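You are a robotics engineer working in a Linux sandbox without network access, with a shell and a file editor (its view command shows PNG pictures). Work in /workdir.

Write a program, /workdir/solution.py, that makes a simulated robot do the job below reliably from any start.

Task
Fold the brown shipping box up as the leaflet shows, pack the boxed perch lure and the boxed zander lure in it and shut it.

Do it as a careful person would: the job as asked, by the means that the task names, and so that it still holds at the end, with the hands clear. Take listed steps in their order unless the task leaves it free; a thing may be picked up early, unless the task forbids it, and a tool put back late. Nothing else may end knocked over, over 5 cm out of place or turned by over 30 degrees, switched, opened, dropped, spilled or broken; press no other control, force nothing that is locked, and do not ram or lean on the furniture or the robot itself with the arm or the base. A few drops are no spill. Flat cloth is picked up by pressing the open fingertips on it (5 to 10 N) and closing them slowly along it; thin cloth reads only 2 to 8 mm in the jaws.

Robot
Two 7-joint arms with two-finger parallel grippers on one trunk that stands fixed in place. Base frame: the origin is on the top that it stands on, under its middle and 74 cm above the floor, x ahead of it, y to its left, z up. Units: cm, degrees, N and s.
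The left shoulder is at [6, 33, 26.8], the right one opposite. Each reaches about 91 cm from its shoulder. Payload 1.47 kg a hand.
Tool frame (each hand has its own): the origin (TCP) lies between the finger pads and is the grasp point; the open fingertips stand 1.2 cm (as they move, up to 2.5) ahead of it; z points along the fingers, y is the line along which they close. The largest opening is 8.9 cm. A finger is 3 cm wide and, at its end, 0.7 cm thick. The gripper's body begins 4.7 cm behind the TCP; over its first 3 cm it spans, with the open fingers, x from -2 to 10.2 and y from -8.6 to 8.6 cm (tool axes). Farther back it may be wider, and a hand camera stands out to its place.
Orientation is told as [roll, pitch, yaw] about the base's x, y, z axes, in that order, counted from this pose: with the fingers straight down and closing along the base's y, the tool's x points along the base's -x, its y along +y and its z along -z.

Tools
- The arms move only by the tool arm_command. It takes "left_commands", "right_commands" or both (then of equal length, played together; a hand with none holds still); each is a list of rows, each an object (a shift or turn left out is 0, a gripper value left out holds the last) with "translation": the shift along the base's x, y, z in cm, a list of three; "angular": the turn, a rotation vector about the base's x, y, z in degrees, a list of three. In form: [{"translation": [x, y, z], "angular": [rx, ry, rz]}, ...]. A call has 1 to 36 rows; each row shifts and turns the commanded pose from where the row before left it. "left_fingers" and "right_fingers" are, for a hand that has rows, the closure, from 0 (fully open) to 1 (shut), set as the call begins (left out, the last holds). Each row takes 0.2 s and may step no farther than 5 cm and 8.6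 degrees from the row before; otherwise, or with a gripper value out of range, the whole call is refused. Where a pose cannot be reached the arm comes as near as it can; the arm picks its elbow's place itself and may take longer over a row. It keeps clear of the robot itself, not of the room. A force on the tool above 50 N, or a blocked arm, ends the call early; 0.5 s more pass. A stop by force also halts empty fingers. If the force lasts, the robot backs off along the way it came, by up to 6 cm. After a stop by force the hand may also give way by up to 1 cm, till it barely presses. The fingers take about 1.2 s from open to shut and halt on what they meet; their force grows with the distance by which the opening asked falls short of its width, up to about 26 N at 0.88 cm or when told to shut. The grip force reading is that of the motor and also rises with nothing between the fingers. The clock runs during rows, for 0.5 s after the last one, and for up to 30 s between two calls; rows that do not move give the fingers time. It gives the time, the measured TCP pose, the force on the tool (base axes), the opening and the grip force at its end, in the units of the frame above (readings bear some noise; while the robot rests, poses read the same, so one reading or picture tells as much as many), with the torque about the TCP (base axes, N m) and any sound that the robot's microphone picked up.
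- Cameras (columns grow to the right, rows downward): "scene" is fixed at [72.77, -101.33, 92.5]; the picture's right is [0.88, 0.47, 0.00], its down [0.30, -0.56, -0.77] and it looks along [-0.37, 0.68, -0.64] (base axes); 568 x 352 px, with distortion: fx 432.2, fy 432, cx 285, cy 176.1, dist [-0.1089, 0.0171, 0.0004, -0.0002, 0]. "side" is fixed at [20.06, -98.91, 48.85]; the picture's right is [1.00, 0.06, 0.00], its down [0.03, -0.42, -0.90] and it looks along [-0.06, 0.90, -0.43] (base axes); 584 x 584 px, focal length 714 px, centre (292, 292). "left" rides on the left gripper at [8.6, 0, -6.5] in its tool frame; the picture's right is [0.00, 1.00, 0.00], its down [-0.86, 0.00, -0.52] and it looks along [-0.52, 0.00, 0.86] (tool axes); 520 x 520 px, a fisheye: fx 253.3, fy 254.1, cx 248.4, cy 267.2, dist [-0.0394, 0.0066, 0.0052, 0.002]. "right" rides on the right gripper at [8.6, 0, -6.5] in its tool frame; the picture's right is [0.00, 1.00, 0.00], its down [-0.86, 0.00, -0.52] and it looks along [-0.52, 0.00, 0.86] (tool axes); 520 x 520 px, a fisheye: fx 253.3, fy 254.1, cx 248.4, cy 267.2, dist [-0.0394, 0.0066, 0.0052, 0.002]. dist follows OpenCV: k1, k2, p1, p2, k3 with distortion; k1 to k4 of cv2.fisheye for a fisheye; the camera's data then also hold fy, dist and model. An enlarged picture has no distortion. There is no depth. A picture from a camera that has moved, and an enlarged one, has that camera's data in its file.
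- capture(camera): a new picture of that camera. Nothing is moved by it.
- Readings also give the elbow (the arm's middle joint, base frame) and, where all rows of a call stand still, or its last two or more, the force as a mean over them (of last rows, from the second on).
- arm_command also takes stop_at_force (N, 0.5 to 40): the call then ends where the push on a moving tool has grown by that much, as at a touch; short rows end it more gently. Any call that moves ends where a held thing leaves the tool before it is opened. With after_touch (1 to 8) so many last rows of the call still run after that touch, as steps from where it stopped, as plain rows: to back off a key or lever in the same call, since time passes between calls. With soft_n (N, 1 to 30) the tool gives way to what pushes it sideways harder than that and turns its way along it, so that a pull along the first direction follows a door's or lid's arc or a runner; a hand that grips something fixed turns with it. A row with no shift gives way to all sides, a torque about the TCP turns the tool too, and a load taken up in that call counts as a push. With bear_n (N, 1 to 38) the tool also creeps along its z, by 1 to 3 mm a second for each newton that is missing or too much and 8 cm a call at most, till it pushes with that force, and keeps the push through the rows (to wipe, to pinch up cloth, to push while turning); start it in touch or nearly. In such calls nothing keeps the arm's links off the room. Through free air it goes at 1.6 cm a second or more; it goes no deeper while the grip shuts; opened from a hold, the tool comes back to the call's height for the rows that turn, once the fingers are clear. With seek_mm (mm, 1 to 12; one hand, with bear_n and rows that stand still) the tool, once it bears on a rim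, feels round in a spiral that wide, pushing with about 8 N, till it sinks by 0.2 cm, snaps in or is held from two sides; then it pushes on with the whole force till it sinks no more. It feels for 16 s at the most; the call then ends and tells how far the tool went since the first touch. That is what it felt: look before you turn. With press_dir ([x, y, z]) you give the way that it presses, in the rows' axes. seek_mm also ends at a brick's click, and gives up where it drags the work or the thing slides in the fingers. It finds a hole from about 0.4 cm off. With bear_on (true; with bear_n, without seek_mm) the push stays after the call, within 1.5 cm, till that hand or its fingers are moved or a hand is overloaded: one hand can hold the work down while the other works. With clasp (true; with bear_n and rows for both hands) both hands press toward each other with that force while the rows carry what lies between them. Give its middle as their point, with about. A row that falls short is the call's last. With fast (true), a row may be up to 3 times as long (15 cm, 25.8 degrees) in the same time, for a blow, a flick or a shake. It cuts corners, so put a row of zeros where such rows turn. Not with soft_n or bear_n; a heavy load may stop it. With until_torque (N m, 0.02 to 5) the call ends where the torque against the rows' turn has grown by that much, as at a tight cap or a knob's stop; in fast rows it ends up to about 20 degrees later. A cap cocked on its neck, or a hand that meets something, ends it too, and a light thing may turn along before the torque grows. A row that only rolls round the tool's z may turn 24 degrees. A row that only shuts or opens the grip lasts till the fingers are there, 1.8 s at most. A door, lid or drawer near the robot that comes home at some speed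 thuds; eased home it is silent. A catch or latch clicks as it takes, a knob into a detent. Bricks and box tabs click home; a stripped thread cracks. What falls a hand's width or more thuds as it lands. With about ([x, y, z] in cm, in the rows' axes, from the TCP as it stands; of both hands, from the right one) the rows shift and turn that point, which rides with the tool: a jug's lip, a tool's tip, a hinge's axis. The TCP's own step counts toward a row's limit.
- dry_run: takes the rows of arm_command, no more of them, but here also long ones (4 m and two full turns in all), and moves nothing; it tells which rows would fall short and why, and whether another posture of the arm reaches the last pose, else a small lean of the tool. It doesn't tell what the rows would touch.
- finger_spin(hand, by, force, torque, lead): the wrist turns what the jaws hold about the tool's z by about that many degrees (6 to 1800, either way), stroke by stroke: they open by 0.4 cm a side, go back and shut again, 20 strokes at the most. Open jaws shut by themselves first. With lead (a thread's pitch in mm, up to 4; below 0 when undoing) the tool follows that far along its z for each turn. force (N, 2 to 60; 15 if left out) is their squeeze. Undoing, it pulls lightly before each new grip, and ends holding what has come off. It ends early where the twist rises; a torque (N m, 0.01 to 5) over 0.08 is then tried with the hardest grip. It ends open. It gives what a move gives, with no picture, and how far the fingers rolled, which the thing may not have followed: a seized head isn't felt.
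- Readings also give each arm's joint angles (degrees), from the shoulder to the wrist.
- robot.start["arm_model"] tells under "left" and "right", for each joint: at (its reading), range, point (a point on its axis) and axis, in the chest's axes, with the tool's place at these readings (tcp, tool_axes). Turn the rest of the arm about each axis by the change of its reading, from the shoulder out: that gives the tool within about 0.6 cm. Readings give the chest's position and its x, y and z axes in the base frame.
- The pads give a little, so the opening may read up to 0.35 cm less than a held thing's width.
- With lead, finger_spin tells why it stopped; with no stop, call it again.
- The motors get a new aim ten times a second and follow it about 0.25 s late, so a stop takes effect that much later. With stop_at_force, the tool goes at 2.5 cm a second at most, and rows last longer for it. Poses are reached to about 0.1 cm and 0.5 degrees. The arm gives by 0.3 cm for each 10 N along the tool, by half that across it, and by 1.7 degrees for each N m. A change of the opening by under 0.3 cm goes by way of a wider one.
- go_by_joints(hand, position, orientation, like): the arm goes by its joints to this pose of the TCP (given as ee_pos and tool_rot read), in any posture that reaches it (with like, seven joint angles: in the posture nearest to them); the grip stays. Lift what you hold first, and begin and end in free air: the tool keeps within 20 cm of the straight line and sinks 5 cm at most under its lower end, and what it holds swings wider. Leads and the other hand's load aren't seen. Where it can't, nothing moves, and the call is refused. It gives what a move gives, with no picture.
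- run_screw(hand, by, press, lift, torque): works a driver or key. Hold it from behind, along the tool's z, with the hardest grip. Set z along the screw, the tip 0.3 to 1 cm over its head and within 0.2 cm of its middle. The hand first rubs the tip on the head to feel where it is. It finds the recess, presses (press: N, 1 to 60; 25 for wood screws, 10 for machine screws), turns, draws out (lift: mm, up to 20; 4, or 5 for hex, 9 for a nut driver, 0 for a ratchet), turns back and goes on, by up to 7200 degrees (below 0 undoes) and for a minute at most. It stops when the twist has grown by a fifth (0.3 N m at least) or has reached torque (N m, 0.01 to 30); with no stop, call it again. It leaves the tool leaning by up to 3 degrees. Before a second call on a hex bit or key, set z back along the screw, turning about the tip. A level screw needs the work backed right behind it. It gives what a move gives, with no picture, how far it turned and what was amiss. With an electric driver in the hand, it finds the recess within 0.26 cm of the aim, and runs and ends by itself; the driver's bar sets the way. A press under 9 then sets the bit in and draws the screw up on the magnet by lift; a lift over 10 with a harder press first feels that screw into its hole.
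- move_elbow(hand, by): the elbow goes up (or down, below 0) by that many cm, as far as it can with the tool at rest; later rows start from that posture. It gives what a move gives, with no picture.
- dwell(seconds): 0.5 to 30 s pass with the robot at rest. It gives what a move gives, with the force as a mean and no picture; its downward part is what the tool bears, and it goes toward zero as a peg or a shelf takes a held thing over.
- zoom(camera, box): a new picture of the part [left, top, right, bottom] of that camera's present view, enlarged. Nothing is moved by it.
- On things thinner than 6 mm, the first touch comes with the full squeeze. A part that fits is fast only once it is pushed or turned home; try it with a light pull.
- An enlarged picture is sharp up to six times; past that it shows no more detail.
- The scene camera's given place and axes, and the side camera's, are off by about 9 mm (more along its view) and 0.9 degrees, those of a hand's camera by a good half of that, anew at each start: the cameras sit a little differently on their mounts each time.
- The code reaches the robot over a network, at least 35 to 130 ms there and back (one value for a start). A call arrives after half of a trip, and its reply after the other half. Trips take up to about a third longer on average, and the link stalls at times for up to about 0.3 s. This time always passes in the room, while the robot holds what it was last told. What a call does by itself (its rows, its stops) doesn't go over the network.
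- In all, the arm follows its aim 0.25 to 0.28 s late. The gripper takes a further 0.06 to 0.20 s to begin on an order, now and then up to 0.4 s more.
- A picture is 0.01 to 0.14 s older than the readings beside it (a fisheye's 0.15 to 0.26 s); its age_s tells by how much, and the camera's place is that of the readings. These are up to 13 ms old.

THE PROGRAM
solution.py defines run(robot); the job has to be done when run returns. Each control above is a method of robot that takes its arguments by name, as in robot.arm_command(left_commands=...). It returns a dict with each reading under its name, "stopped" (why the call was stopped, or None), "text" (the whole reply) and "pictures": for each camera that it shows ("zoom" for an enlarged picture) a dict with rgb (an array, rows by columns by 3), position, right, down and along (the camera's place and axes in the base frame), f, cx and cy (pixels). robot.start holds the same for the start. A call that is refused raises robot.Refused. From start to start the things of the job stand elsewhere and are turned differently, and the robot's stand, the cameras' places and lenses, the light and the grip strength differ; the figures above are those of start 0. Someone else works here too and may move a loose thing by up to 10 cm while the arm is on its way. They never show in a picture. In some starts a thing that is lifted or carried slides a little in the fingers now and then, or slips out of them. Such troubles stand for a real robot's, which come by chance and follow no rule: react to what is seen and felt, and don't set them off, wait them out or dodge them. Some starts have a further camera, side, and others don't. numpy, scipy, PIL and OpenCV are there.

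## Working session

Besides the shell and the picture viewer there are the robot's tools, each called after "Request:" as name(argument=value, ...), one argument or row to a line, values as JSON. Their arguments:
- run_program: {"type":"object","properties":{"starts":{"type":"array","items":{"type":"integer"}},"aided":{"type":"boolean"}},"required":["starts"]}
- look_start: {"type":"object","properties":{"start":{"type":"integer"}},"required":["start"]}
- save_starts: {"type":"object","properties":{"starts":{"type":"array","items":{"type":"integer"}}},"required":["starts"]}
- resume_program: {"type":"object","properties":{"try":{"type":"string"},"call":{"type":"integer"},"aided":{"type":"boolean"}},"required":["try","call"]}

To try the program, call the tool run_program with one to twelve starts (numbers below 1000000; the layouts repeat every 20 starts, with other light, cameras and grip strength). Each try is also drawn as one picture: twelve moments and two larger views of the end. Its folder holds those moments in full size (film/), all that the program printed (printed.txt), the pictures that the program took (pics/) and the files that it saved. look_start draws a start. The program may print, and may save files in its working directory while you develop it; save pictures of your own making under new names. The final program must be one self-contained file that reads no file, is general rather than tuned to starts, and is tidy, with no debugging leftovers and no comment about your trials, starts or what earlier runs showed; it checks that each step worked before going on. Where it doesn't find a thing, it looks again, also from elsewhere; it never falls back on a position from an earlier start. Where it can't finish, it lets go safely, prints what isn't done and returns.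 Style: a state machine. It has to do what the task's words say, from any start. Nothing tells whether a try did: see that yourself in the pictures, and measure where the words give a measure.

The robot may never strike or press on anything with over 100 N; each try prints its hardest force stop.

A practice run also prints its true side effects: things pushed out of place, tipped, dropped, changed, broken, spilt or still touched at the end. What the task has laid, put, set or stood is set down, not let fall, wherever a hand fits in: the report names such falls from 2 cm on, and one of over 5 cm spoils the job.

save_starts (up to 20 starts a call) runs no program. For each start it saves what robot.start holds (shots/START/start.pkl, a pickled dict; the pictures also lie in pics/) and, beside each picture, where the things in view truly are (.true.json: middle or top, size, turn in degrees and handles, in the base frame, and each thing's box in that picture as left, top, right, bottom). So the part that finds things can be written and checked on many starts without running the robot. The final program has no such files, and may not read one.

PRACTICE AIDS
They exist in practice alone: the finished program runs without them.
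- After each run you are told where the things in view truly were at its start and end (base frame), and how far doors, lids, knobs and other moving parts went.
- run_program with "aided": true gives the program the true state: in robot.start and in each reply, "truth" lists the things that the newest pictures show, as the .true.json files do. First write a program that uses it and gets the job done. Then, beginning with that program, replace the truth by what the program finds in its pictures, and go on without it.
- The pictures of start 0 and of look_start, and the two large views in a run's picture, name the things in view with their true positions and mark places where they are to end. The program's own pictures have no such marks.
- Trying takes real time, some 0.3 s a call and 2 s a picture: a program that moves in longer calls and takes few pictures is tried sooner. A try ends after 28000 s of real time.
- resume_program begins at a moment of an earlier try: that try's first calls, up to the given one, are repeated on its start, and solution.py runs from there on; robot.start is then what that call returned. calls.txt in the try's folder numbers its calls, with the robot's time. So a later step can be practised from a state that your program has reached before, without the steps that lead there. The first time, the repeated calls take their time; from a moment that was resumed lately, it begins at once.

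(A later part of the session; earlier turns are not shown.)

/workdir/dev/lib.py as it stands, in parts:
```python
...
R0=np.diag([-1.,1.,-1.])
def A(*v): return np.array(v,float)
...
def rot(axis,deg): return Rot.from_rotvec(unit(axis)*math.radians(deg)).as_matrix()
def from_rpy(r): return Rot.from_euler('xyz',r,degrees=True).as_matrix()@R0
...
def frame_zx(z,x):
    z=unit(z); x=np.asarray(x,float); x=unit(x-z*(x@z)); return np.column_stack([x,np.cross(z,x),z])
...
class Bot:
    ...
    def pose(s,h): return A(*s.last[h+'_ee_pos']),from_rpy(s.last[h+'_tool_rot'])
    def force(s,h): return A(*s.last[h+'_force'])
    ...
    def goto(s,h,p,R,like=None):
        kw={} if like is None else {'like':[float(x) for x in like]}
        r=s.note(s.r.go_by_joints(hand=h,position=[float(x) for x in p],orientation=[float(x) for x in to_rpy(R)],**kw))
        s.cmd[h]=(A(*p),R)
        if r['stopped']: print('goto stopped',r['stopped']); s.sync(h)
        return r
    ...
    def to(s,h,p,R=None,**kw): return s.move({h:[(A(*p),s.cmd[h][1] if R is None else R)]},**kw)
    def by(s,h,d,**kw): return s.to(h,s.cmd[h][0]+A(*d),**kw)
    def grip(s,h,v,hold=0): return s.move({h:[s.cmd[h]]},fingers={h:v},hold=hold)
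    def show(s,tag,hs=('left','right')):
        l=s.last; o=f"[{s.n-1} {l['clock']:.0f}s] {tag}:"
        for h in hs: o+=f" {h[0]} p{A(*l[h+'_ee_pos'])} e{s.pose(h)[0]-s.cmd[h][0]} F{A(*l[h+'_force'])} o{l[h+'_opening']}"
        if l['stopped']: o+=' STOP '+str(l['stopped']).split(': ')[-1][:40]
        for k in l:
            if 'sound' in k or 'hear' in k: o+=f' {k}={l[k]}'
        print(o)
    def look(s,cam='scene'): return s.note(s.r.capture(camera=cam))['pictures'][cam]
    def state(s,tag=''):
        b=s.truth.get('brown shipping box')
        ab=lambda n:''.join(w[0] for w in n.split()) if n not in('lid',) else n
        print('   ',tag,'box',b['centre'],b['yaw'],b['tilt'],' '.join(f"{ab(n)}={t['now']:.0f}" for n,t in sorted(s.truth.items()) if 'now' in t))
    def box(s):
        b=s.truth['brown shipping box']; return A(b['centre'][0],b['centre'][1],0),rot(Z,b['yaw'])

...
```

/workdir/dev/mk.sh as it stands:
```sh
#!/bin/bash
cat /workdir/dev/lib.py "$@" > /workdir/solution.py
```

```bash
cd /workdir/dev; cat > e3.py <<'E'
def run(robot):
    b=Bot(robot); b.look(); b.state(); b.show('begin')
    h='left'; H=(h,)
    c,Rb=b.box(); U,V=Rb[:,0],Rb[:,1]
    P=lambda u,v,z: c+u*U+v*V+z*Z
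    R=b.cmd[h][1]
    sy=np.sign(R[:,1]@U); tip=A(0,sy*4.45,1.22)
    at=lambda p,R=R: (p-R@tip,R)
    def tp(tag):
        p,Rm=b.pose(h); b.look(); print('    ',tag,'tip',Rb.T@(p+Rm@tip-c),'F',Rb.T@b.force(h),'T',Rb.T@A(*b.last[h+'_torque']),'rs',b.truth['right side']['now'],b.truth['right back ear']['now'],b.truth['brown shipping box']['tilt'])
    arc=lambda a,r: P(9.4+r*math.cos(math.radians(a)),0,0.05+r*math.sin(math.radians(a)))
    print(b.truth['right side'])
    for a in (12,20,30):
        b.to(h,*at(arc(a,5.7)),step=0.2,hold=4); tp(f'a{a}')
    b.by(h,1.5*U,step=0.5); tp('rel')
    b.r.dwell(seconds=5); tp('rel5')
    b.to(h,*at(arc(30,7.5)));b.to(h,*at(P(16.5,0,0.3)));b.to(h,*at(P(14.5,0,0.3)),step=0.3,hold=3);tp('under')
    b.to(h,*at(P(13.5,0,1.5)),step=0.3,hold=3);tp('under')
    b.to(h,*at(P(12.0,0,3)),step=0.3,hold=3);tp('under')
    b.to(h,*at(P(11.0,0,3)),step=0.3,hold=3);tp('under')
    b.by(h,5*U,step=0.5); tp('rel')
E
./mk.sh e3.py
```

```text
(no output)
```

Request:
resume_program(
  try="008_start15",
  call=19,
  aided=true,
)

```text
start 15: the program ran to its end; ended at 68 s after 23 calls; force stops 0; side effects: lure box is still touched; picture: runs/009_start15/film.png
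truly, at the start (base frame, cm): brown shipping box middle [33.1, 11.2, 0.2], turned 95.0 degrees; boxed perch lure middle [35.6, 51.5, 1.9], turned 107.0 degrees; brown shipping box inside top [33.0, 11.2, 0.3], turned 95.0 degrees; boxed zander lure middle [27.4, 48.9, 1.9], turned 107.0 degrees; brown shipping box left front ear middle [43.4, -0.4, 0.2], turned to -0.0 degrees (shut 90.0, open 0.0); order board middle [28.2, 49.1, 0.6], turned 107.0 degrees; brown shipping box wall top middle [46.2, 12.3, 0.2], turned to -0.0 degrees (shut 90.0, open 0.0); brown shipping box front wall middle [42.8, 12.0, 0.2], turned to -0.0 degrees (shut 90.0, open 0.0); brown shipping box inner wall middle [49.5, 12.6, 0.2], turned to -0.0 degrees (shut 90.0, open 0.0); brown shipping box left side middle [34.2, -1.2, 0.2], turned to -0.0 degrees (shut 90.0, open 0.0); brown shipping box right front ear middle [41.3, 24.4, 0.2], turned to -0.0 degrees (shut 90.0, open 0.0); boxed roach lure middle [19.2, 46.3, 1.9], turned 107.0 degrees; brown shipping box right side middle [32.1, 23.6, 0.2], turned to -0.0 degrees (shut 90.0, open 0.0); brown shipping box left back ear middle [25.0, -2.0, 0.2], turned to 0.0 degrees (shut 90.0, open 0.0); brown shipping box back wall middle [23.4, 10.3, 0.2], turned to -0.0 degrees (shut 90.0, open 0.0); brown shipping box right back ear middle [22.8, 22.8, 0.2], turned to 0.0 degrees (shut 90.0, open 0.0)
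truly, at the end (base frame, cm): brown shipping box middle [33.4, 8.3, 0.2], turned 97.0 degrees; boxed perch lure middle [35.6, 51.5, 1.9], turned 107.0 degrees; brown shipping box inside top [33.2, 8.3, 0.3], turned 97.0 degrees; boxed zander lure middle [27.4, 48.9, 1.9], turned 107.0 degrees; brown shipping box right side middle [31.9, 20.6, 0.8], turned to 12.8 degrees (shut 90.0, open 0.0); brown shipping box right front ear middle [41.1, 21.8, 0.8], turned to 0.0 degrees (shut 90.0, open 0.0); brown shipping box front wall middle [43.1, 9.5, 0.2], turned to 0.0 degrees (shut 90.0, open 0.0); brown shipping box back wall middle [23.8, 7.1, 0.2], turned to 0.0 degrees (shut 90.0, open 0.0); brown shipping box right back ear middle [22.7, 19.4, 0.8], turned to 0.1 degrees (shut 90.0, open 0.0); brown shipping box left side middle [35.0, -4.0, 0.2], turned to 0.1 degrees (shut 90.0, open 0.0); brown shipping box wall top middle [46.4, 10.0, 0.2], turned to 0.0 degrees (shut 90.0, open 0.0); brown shipping box left front ear middle [44.2, -2.9, 0.2], turned to 0.0 degrees (shut 90.0, open 0.0); brown shipping box left back ear middle [25.8, -5.2, 0.2], turned to 0.1 degrees (shut 90.0, open 0.0); brown shipping box inner wall middle [49.7, 10.4, 0.2], turned to -0.0 degrees (shut 90.0, open 0.0); brown shipping box lid middle [14.6, 6.0, 0.2], turned to -0.0 degrees (shut 90.0, open 0.0); brown shipping box right lid wing middle [12.9, 17.0, 0.2], turned to 0.0 degrees (shut 90.0, open 0.0)
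truly, parts that move: brown shipping box left front ear turns from 90 (shut) to 0 (open) degrees: -0 at the start, -0 to -0 on the way, 0 at the end; brown shipping box wall top turns from 90 (shut) to 0 (open) degrees: -0 at the start, -0 to -0 on the way, 0 at the end; brown shipping box front wall turns from 90 (shut) to 0 (open) degrees: -0 at the start, -0 to 0.1 on the way, 0 at the end; brown shipping box inner wall turns from 90 (shut) to 0 (open) degrees: -0 at the start, -0 to -0 on the way, -0 at the end; brown shipping box left side turns from 90 (shut) to 0 (open) degrees: -0 at the start, -0 to 0.1 on the way, 0.1 at the end; brown shipping box right front ear turns from 90 (shut) to 0 (open) degrees: -0 at the start, -0 to -0 on the way, 0 at the end; brown shipping box right side turns from 90 (shut) to 0 (open) degrees: -0 at the start, -0 to 31.6 on the way, 12.8 at the end; brown shipping box left back ear turns from 90 (shut) to 0 (open) degrees: 0 at the start, 0 to 0.1 on the way, 0.1 at the end
     box [33.2, 11.0, 0.2] 96.0 0 bw=0 fw=0 iw=-0 lbe=0 lfe=0 ls=0 lid=-0 rbe=0 rfe=0 rlw=-0 rs=7 wt=0
[1 39s] begin: l p[32.23 22.03  2.57] e[0. 0. 0.] F[-0.4 11.3 -0.4] o8.92 r p[33.58  7.21  2.69] e[0. 0. 0.] F[-2.9 -6.7 16.3] o0.02
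{'name': 'brown shipping box right side', 'centre': [32.0, 23.3, 0.5], 'moves': 'turns', 'axis': [1.0, 0.1, 0.0], 'pivot': [32.3, 20.3, 0.2], 'now': 7.0, 'shut_open': [90.0, 0.0]}
     a12 tip [14.97 -0.02  1.18] F [10.74 -2.13  0.2 ] T [-0.05 -0.16  0.08] rs 10.7 0.1 0
     a20 tip [14.78 -0.01  2.02] F [10.08 -0.76  0.  ] T [-0.02 -0.15  0.07] rs 18.5 0.1 0
     a30 tip [14.31 -0.03  3.  ] F [10.96  0.96  1.7 ] T [ 0.01 -0.31  0.16] rs 28.8 0.1 0
     rel tip [15.46 -0.2   2.91] F [ 0.05 -0.51 -0.1 ] T [ 0.01 -0.04  0.01] rs 9.2 0.1 0
     rel5 tip [15.46 -0.2   2.91] F [ 0.05 -0.51 -0.1 ] T [ 0.01 -0.04  0.01] rs 9.2 0.1 0
     under tip [14.71 -0.04  0.3 ] F [15.06 -1.18  1.4 ] T [-0.07 -0.29  0.06] rs 8.4 0.1 0
     under tip [13.63 -0.12  1.46] F [13.32 -0.5   1.3 ] T [-0.03 -0.2   0.06] rs 20.0 0.1 0
     under tip [12.32  0.26  2.64] F [20.61 -1.96 -8.2 ] T [0.17 0.43 0.24] rs 31.6 0.1 0
     under tip [11.58  0.25  2.56] F [27.55 -3.8  -6.6 ] T [0.18 1.09 0.23] rs 30.8 0.1 0
     rel tip [15.58 -0.16  3.1 ] F [ 0.47 -0.35 -0.4 ] T [ 0.    0.   -0.01] rs 12.8 0.1 0
```

```bash
cd /workdir
cd dev; cat > e4.py <<'E'
CAM=A(8.6,0,-6.5)
def run(robot):
    b=Bot(robot); b.state()
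    c,Rb=b.box(); U,V=Rb[:,0],Rb[:,1]
    P=lambda u,v,z: c+u*U+v*V+z*Z
    b.goto('left',A(35,50,30),R0)
    h='right'
    def view(eye,yaw,h=h):
        R=from_rpy([0,31.1,0]); R=rot(Z,yaw)@R
        b.goto(h,eye-R@CAM,R); b.r.dwell(seconds=0.5)
        p=b.look(h); print(p['position'],p['along'])
    for eye,yaw in ((P(0,0,30),0),(P(-8,-8,18),0),(P(-8,4,18),30),(P(-6,16,20),60),(P(0,0,30),120)):
        try:
            view(eye,yaw); b.r.zoom(camera=h,box=[100,80,400,380])
        except robot.Refused as e: print(e)
    # pictures of the left gripper
    b.goto(h,A(35,-25,25),R0)
    b.goto('left',A(35,12,20),from_rpy([0,0,90]))
    R=frame_zx(A(0,1,0),A(0,0,1)); R=rot(X,31.1)@R
    b.goto(h,A(35,-15,26)-R@CAM,R); b.r.dwell(seconds=0.5)
    for g in (0,1):
        b.grip('left',g); b.r.zoom(camera=h,box=[140,150,360,370])
    b.goto('left',A(35,12,20),from_rpy([0,0,0])); b.r.dwell(seconds=0.5)
    b.r.zoom(camera=h,box=[140,150,360,370])
E
./mk.sh e4.py
```

```text
(no output)
```

Request:
run_program(
  starts=[15],
  aided=true,
)

```text
start 15: the program crashed; ended at 28 s after 24 calls; force stops 0; side effects: none; picture: runs/010_start15/film.png
truly, at the start (base frame, cm): brown shipping box middle [33.1, 11.2, 0.2], turned 95.0 degrees; boxed perch lure middle [35.6, 51.5, 1.9], turned 107.0 degrees; brown shipping box inside top [33.0, 11.2, 0.3], turned 95.0 degrees; boxed zander lure middle [27.4, 48.9, 1.9], turned 107.0 degrees; brown shipping box left front ear middle [43.4, -0.4, 0.2], turned to -0.0 degrees (shut 90.0, open 0.0); order board middle [28.2, 49.1, 0.6], turned 107.0 degrees; brown shipping box wall top middle [46.2, 12.3, 0.2], turned to -0.0 degrees (shut 90.0, open 0.0); brown shipping box front wall middle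 [42.8, 12.0, 0.2], turned to -0.0 degrees (shut 90.0, open 0.0); brown shipping box inner wall middle [49.5, 12.6, 0.2], turned to -0.0 degrees (shut 90.0, open 0.0); brown shipping box left side middle [34.2, -1.2, 0.2], turned to -0.0 degrees (shut 90.0, open 0.0); brown shipping box right front ear middle [41.3, 24.4, 0.2], turned to -0.0 degrees (shut 90.0, open 0.0); boxed roach lure middle [19.2, 46.3, 1.9], turned 107.0 degrees; brown shipping box right side middle [32.1, 23.6, 0.2], turned to -0.0 degrees (shut 90.0, open 0.0); brown shipping box left back ear middle [25.0, -2.0, 0.2], turned to 0.0 degrees (shut 90.0, open 0.0); brown shipping box back wall middle [23.4, 10.3, 0.2], turned to -0.0 degrees (shut 90.0, open 0.0); brown shipping box right back ear middle [22.8, 22.8, 0.2], turned to 0.0 degrees (shut 90.0, open 0.0)
truly, at the end (base frame, cm): brown shipping box middle [33.1, 11.2, 0.2], turned 95.0 degrees; boxed perch lure middle [35.6, 51.5, 1.9], turned 107.0 degrees; brown shipping box inside top [33.0, 11.2, 0.3], turned 95.0 degrees; boxed zander lure middle [27.4, 48.9, 1.9], turned 107.0 degrees; brown shipping box front wall middle [42.8, 12.0, 0.2], turned to -0.0 degrees (shut 90.0, open 0.0); brown shipping box wall top middle [46.2, 12.3, 0.2], turned to -0.0 degrees (shut 90.0, open 0.0); brown shipping box back wall middle [23.4, 10.3, 0.2], turned to -0.0 degrees (shut 90.0, open 0.0); brown shipping box right side middle [32.1, 23.6, 0.2], turned to -0.0 degrees (shut 90.0, open 0.0); brown shipping box left side middle [34.2, -1.2, 0.2], turned to -0.0 degrees (shut 90.0, open 0.0); brown shipping box right front ear middle [41.3, 24.4, 0.2], turned to -0.0 degrees (shut 90.0, open 0.0); brown shipping box inner wall middle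 [49.5, 12.6, 0.2], turned to -0.0 degrees (shut 90.0, open 0.0); brown shipping box left front ear middle [43.4, -0.4, 0.2], turned to -0.0 degrees (shut 90.0, open 0.0); brown shipping box right back ear middle [22.8, 22.8, 0.2], turned to 0.0 degrees (shut 90.0, open 0.0); brown shipping box left back ear middle [25.0, -2.0, 0.2], turned to 0.0 degrees (shut 90.0, open 0.0); brown shipping box lid middle [14.3, 9.6, 0.2], turned to -0.0 degrees (shut 90.0, open 0.0); brown shipping box right lid wing middle [13.0, 20.7, 0.2], turned to 0.0 degrees (shut 90.0, open 0.0)
truly, parts that move: brown shipping box left front ear turns from 90 (shut) to 0 (open) degrees: -0 at the start, -0 to -0 on the way, -0 at the end; brown shipping box wall top turns from 90 (shut) to 0 (open) degrees: -0 at the start, -0 to -0 on the way, -0 at the end; brown shipping box front wall turns from 90 (shut) to 0 (open) degrees: -0 at the start, -0 to -0 on the way, -0 at the end; brown shipping box inner wall turns from 90 (shut) to 0 (open) degrees: -0 at the start, -0 to -0 on the way, -0 at the end; brown shipping box left side turns from 90 (shut) to 0 (open) degrees: -0 at the start, -0 to -0 on the way, -0 at the end; brown shipping box right front ear turns from 90 (shut) to 0 (open) degrees: -0 at the start, -0 to -0 on the way, -0 at the end; brown shipping box right side turns from 90 (shut) to 0 (open) degrees: -0 at the start, -0 to -0 on the way, -0 at the end; brown shipping box left back ear turns from 90 (shut) to 0 (open) degrees: 0 at the start, 0 to 0 on the way, 0 at the end
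     box [33.1, 11.2, 0.2] 95.0 0 bw=-0 fw=-0 iw=-0 lbe=0 lfe=-0 ls=-0 rbe=0 rfe=-0 rs=-0 wt=-0
[33.01 11.13 30.14] [ 0. -0. -1.]
[41.72  3.83 18.14] [ 0. -0. -1.]
[29.69  2.76 18.18] [ 0. -0. -1.]
[17.77  3.77 20.12] [-0.   -0.01 -1.  ]
[33.11 11.13 30.11] [-0. -0. -1.]
Traceback (most recent call last):
  File "solution.py", line 103, in run
    b.goto(h,A(35,-15,26)-R@CAM,R); b.r.dwell(seconds=0.5)
    ~~~~~~^^^^^^^^^^^^^^^^^^^^^^^^
  File "solution.py", line 34, in goto
    r=s.note(s.r.go_by_joints(hand=h,position=[float(x) for x in p],orientation=[float(x) for x in to_rpy(R)],**kw))
             ~~~~~~~~~~~~~~~~^^^^^^^^^^^^^^^^^^^^^^^^^^^^^^^^^^^^^^^^^^^^^^^^^^^^^^^^^^^^^^^^^^^^^^^^^^^^^^^^^^^^^^
Refused: it found no way there; nothing moved
```

```bash
cd /workdir/runs/010_start15/pics; ls *zoom.png; python3 -c "
import cv2,numpy as np,glob
ims=[cv2.imread(f) for f in sorted(glob.glob('*zoom.png'))]
ims+=[ims[0]*0]*(9-len(ims))
cv2.imwrite('/tmp/m.png',np.vstack([np.hstack(ims[i*3:i*3+3]) for i in range(3)]))
"
```

```text
005_zoom.png
010_zoom.png
014_zoom.png
019_zoom.png
024_zoom.png
```

View /tmp/m.png

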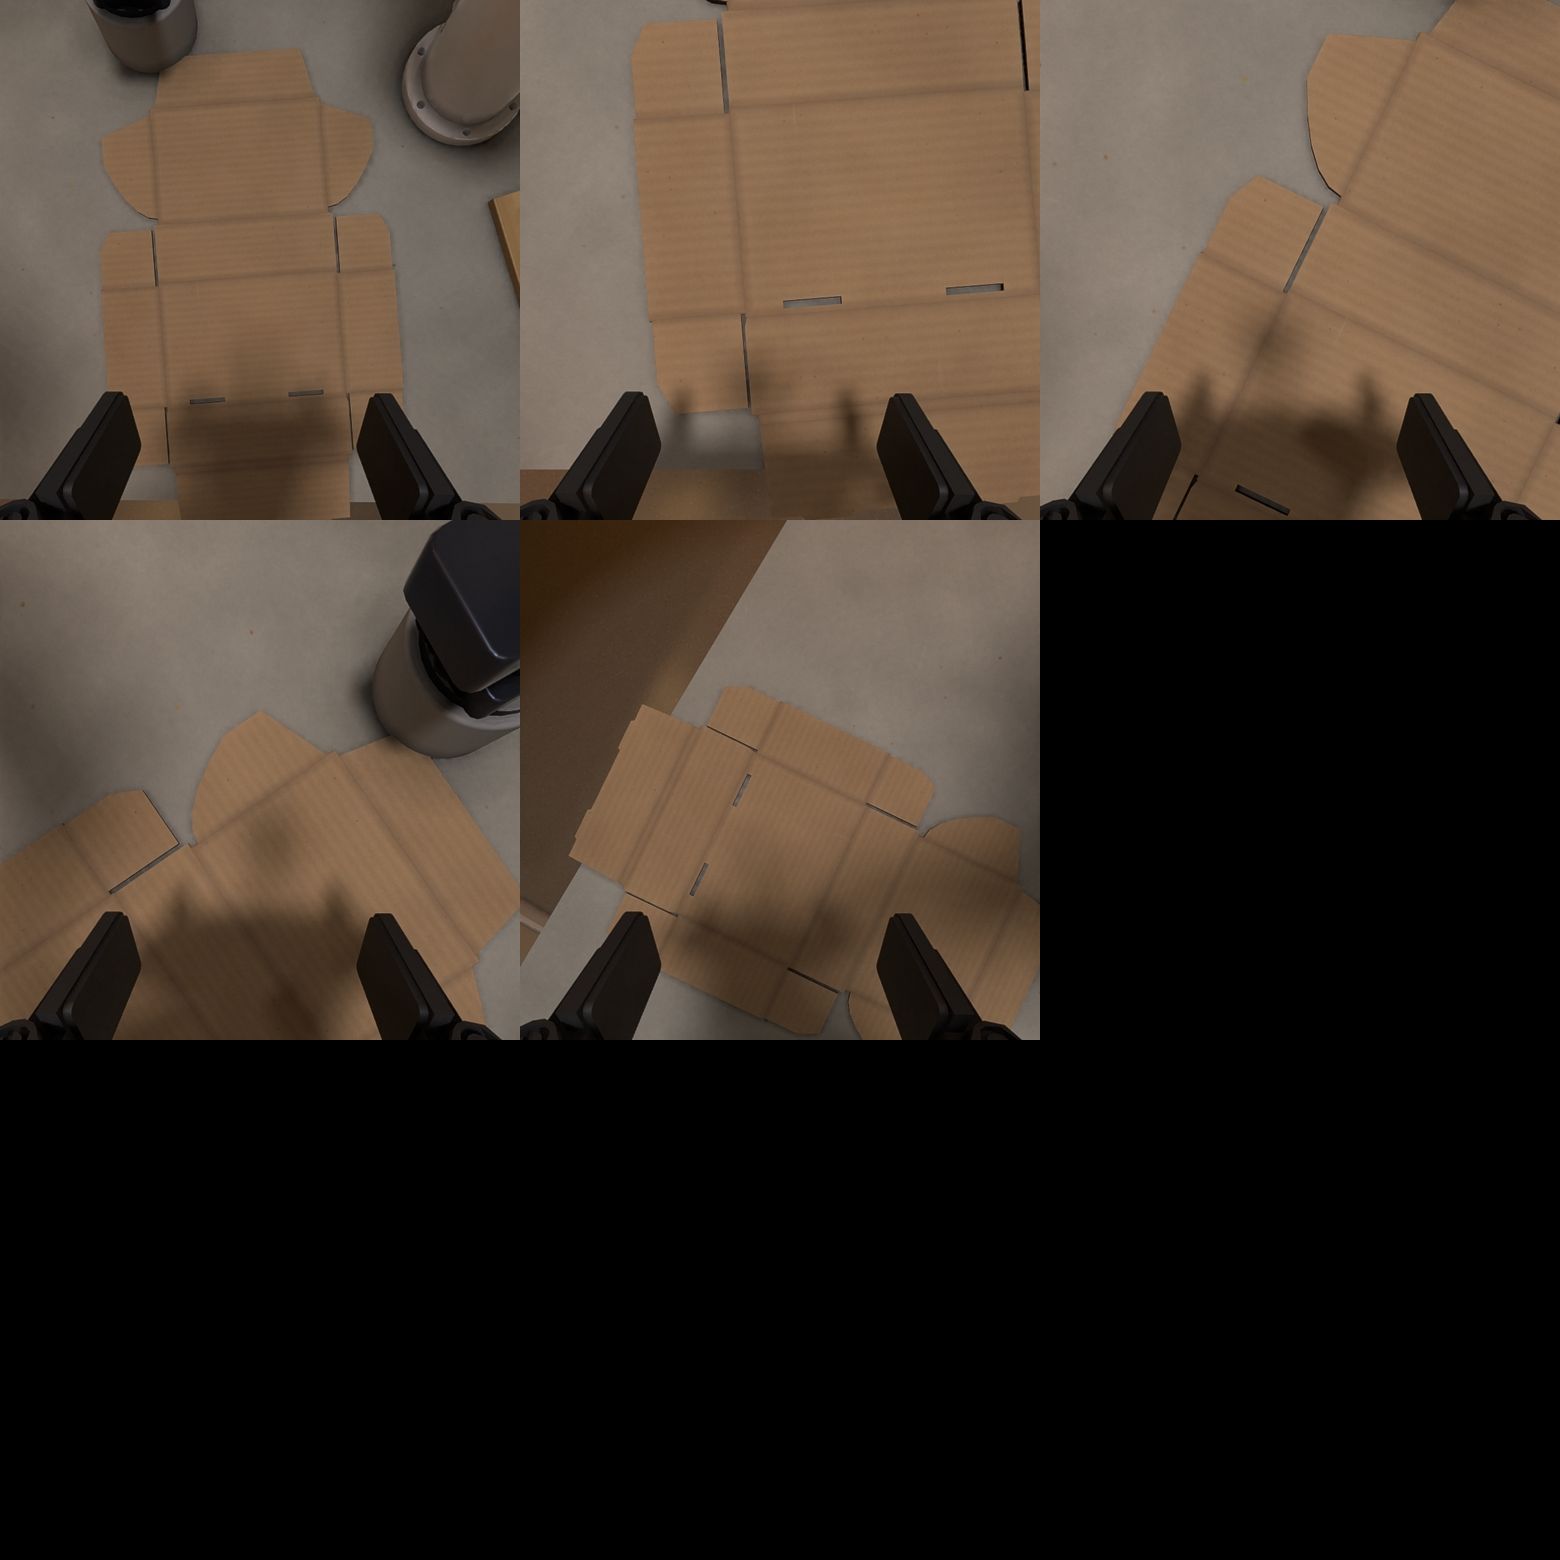

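```bash
cd /workdir/dev; cat > vis0.py <<'E'
import numpy as np, cv2, json, glob, math
def load(f):
    p=json.load(open(f[:-4]+'.json')); p={k:(np.array(v) if isinstance(v,list) else v) for k,v in p.items()}
    p['rgb']=cv2.imread(f)[:,:,::-1].copy(); return p
def project(p,W):
    d=W-p['position']; x,y,z=d@p['right'],d@p['down'],d@p['along']
    fx=p['f']; fy=p.get('fy',fx); m=p.get('model')
    if m=='fisheye':
        r=np.hypot(x,y)+1e-9; t=np.arctan2(r,z); k=p['dist']; s=t*(1+k[0]*t**2+k[1]*t**4+k[2]*t**6+k[3]*t**8)/r
        x,y=x*s,y*s
    else:
        z=np.where(z>1e-3,z,1e-3); x,y=x/z,y/z
        if m=='radial':
            k=p['dist']; r2=np.minimum(x*x+y*y,2); s=1+k[0]*r2+k[1]*r2**2+k[4]*r2**3
            x,y=x*s+2*k[2]*x*y+k[3]*(r2+2*x*x), y*s+k[2]*(r2+2*y*y)+2*k[3]*x*y
    return np.stack([p['cx']+fx*x,p['cy']+fy*y],-1)
def ortho(p,o,U,V,ur,vr,s):
    u=np.arange(ur[0],ur[1],1/s); v=np.arange(vr[1],vr[0],-1/s)
    W=o+u[None,:,None]*U+v[:,None,None]*V
    q=project(p,W).astype(np.float32)
    return cv2.remap(p['rgb'],q[...,0],q[...,1],cv2.INTER_CUBIC)
E
python3 - <<'E'
from vis0 import *
import collections
acc=collections.defaultdict(list)
for s in range(20):
    th={}
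    for f in glob.glob(f'../shots/{s}/pics/*.true.json'):
        for t in json.load(open(f))['things']: th[t['name']]=t
    b=th['brown shipping box']; a=math.radians(b['yaw']); R=np.array([[math.cos(a),math.sin(a),0],[-math.sin(a),math.cos(a),0],[0,0,1]]); c=np.array(b['centre'])*[1,1,0]
    for n,t in th.items():
        if 'pivot' in t: acc[n].append(np.r_[R@(np.array(t['pivot'])-c),R@(np.array(t['centre'])-c)])
np.set_printoptions(precision=2,suppress=True)
for n,v in sorted(acc.items()): print(n[18:],len(v),np.mean(v,0))
a=math.radians(95); U=np.array([math.cos(a),math.sin(a),0]); V=np.cross([0,0,1],U); o=np.array([33.14,11.2,0.3])
ims=[]
for f in ['005','024']:
    p=load(f'../runs/010_start15/pics/{f}_zoom.png'); im=ortho(p,o,U,V,(-18,18),(-22,33),24)
    for u in range(-18,18,2): cv2.line(im,((u+18)*24,0),((u+18)*24,2000),(0,0,255) if u%10==0 else (90,90,160),1); cv2.putText(im,str(u),((u+18)*24+2,12),0,0.4,(255,255,255))
    for v in range(-22,33,2): cv2.line(im,(0,(33-v)*24),(2000,(33-v)*24),(0,0,255) if v%10==0 else (90,90,160),1); cv2.putText(im,str(v),(2,(33-v)*24-2),0,0.4,(255,255,255))
    ims.append(im)
cv2.imwrite('/tmp/m.png',np.hstack(ims)[:,:,::-1])
E
```

```text
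 back wall 11 [ 0.    6.65  0.2  -0.    9.74  0.2 ]
 front wall 16 [-0.01 -6.64  0.2  -0.   -9.73  0.2 ]
 inner wall 18 [ -0.02 -13.43   0.2   -0.   -16.44   0.2 ]
 left back ear 12 [-12.54   6.29   0.2  -12.47   9.24   0.2 ]
 left front ear 17 [-12.53  -6.32   0.2  -12.47  -9.26   0.2 ]
 left lid wing 4 [ -8.99  18.88   0.2  -11.19  19.2    0.2 ]
 left side 15 [ -9.41   0.01   0.2  -12.48  -0.     0.2 ]
 lid 3 [ 0.07 12.75  0.2   0.14 18.9   0.2 ]
 lid flap 1 [ 0.14 25.06  0.2   0.16 27.62  0.2 ]
 right back ear 9 [12.51  6.33  0.2  12.45  9.26  0.2 ]
 right front ear 16 [12.52 -6.31  0.2  12.44 -9.26  0.2 ]
 right lid wing 4 [ 8.97 18.94  0.2  11.16 19.27  0.2 ]
 right side 13 [ 9.41  0.    0.2  12.47  0.    0.2 ]
 wall top 18 [ -0.   -12.75   0.2    0.01 -13.11   0.2 ]
```

View /tmp/m.png

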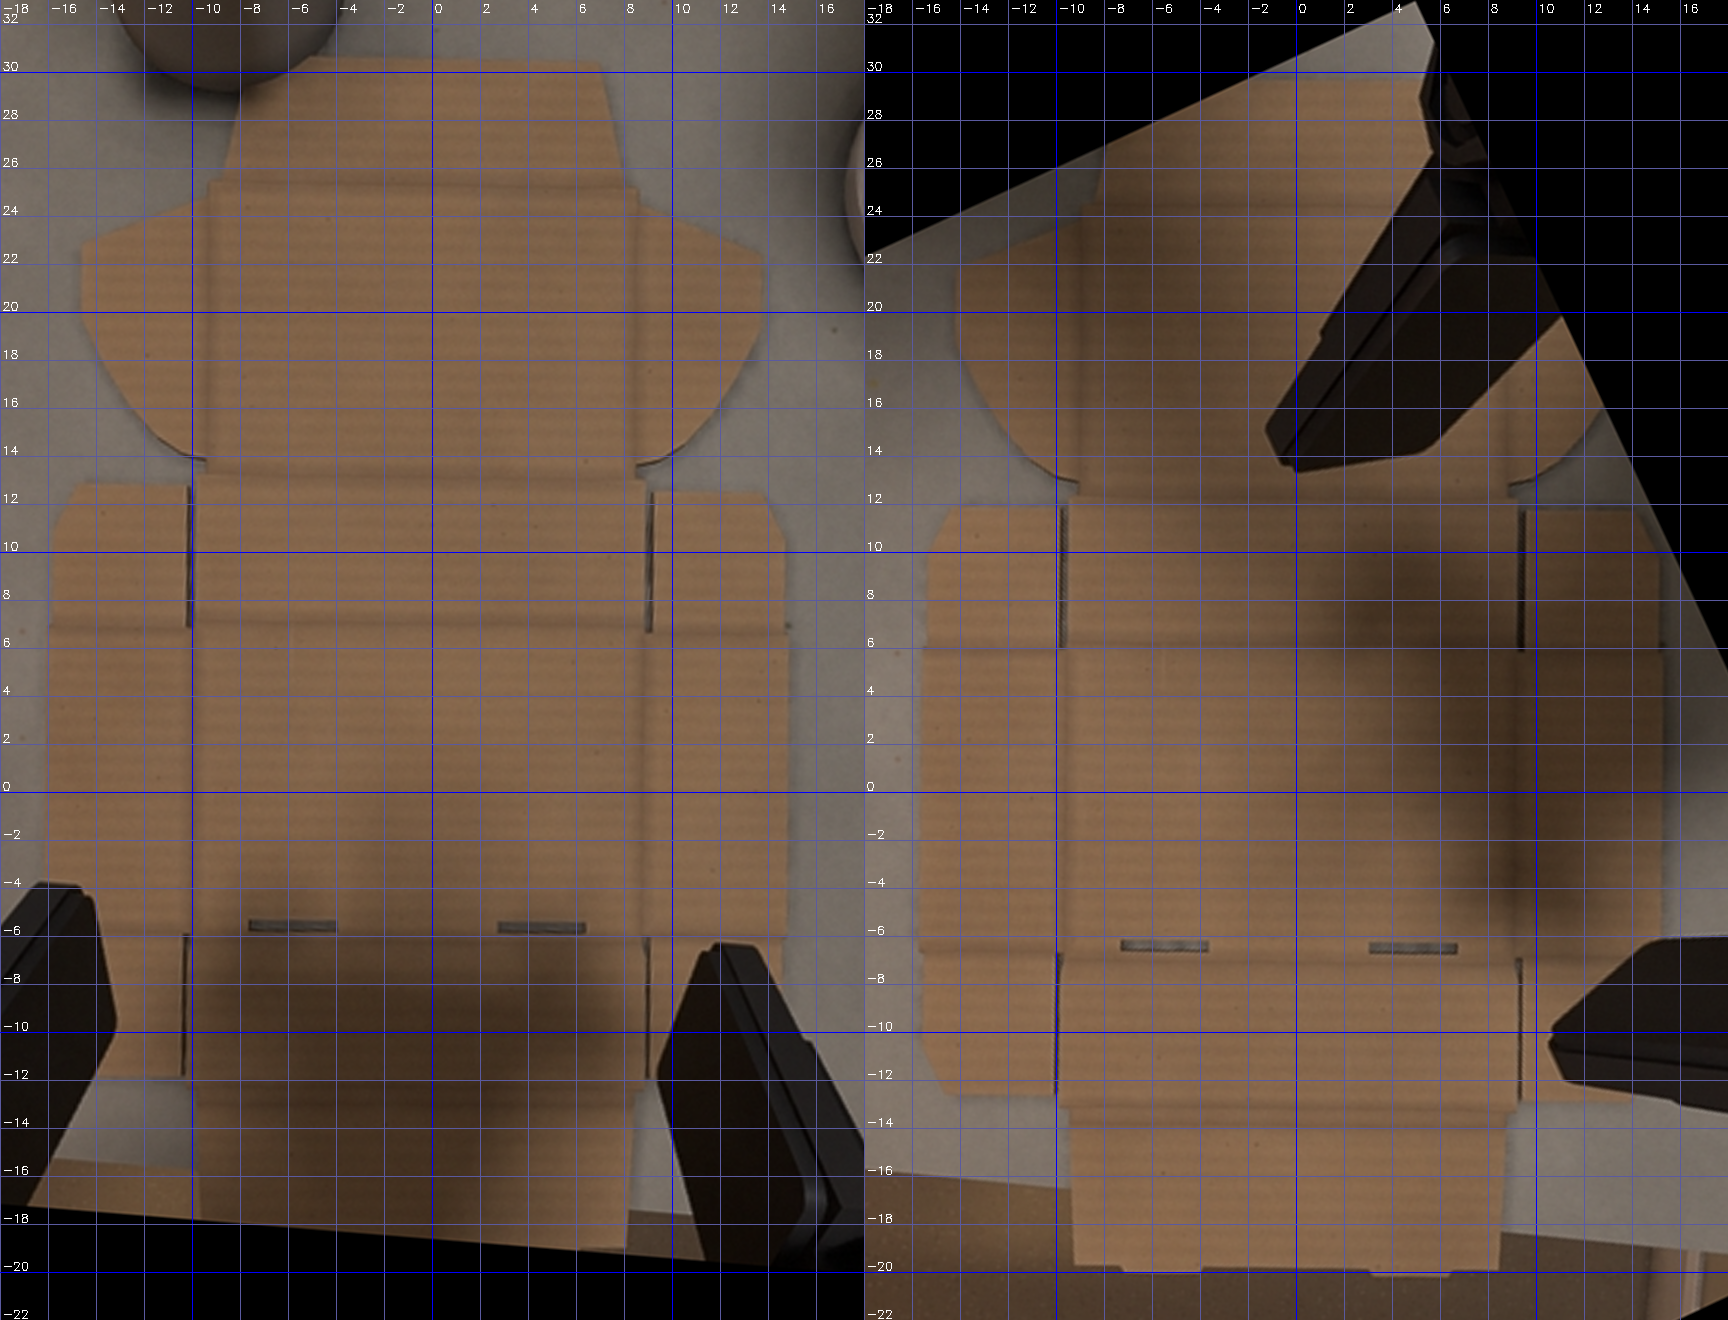

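```bash
cd /workdir/dev
python3 - <<'E'
from vis0 import *
import pickle
ims=[]
half=[(0,-19.4),(8.85,-19.4),(9.4,-12.4),(15.4,-12.3),(15.4,12.3),(9,13),(14.25,19.5),(14.25,22.2),(8.97,24.3),(7.3,30.2)]
poly=np.array(half+[(-u,v) for u,v in half[::-1]])
S=2.6
for s in range(20):
    d=pickle.load(open(f'../shots/{s}/start.pkl','rb')); p=d['pictures']['scene']
    th={}
    for f in glob.glob(f'../shots/{s}/pics/*.true.json'):
        for t in json.load(open(f))['things']: th[t['name']]=t
    im=ortho(p,np.zeros(3),np.array([0,-1,0]),np.array([1,0,0]),(-80,80),(-35,70),S)
    px=lambda P:np.int32(np.stack([(80-P[...,1])*S,(70-P[...,0])*S],-1))
    def draw(t,pl,col):
        a=math.radians(t['yaw']); R=np.array([[math.cos(a),-math.sin(a)],[math.sin(a),math.cos(a)]]); cv2.polylines(im,[px(pl@R.T+t['centre'][:2])],True,col,1)
    draw(th['brown shipping box'],poly,(255,255,0)); draw(th['order board'],np.array([(9.5,13.5),(-9.5,13.5),(-9.5,-13.5),(9.5,-13.5)]),(0,255,0))
    for c,r in (((0,0),4.5),((6,33),6.3),((6,-33),6.3)): cv2.circle(im,tuple(int(x) for x in px(np.array(c))),int(r*S),(255,0,0),1)
    cv2.line(im,(0,int(30*S)),(1000,int(30*S)),(0,255,255),1)
    cv2.putText(im,str(s),(3,20),0,0.7,(255,255,255),2)
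    ims.append(im)
cv2.imwrite('/tmp/m.png',np.vstack([np.hstack(ims[i*4:i*4+4]) for i in range(5)])[:,:,::-1])
E
```

```text
(no output)
```

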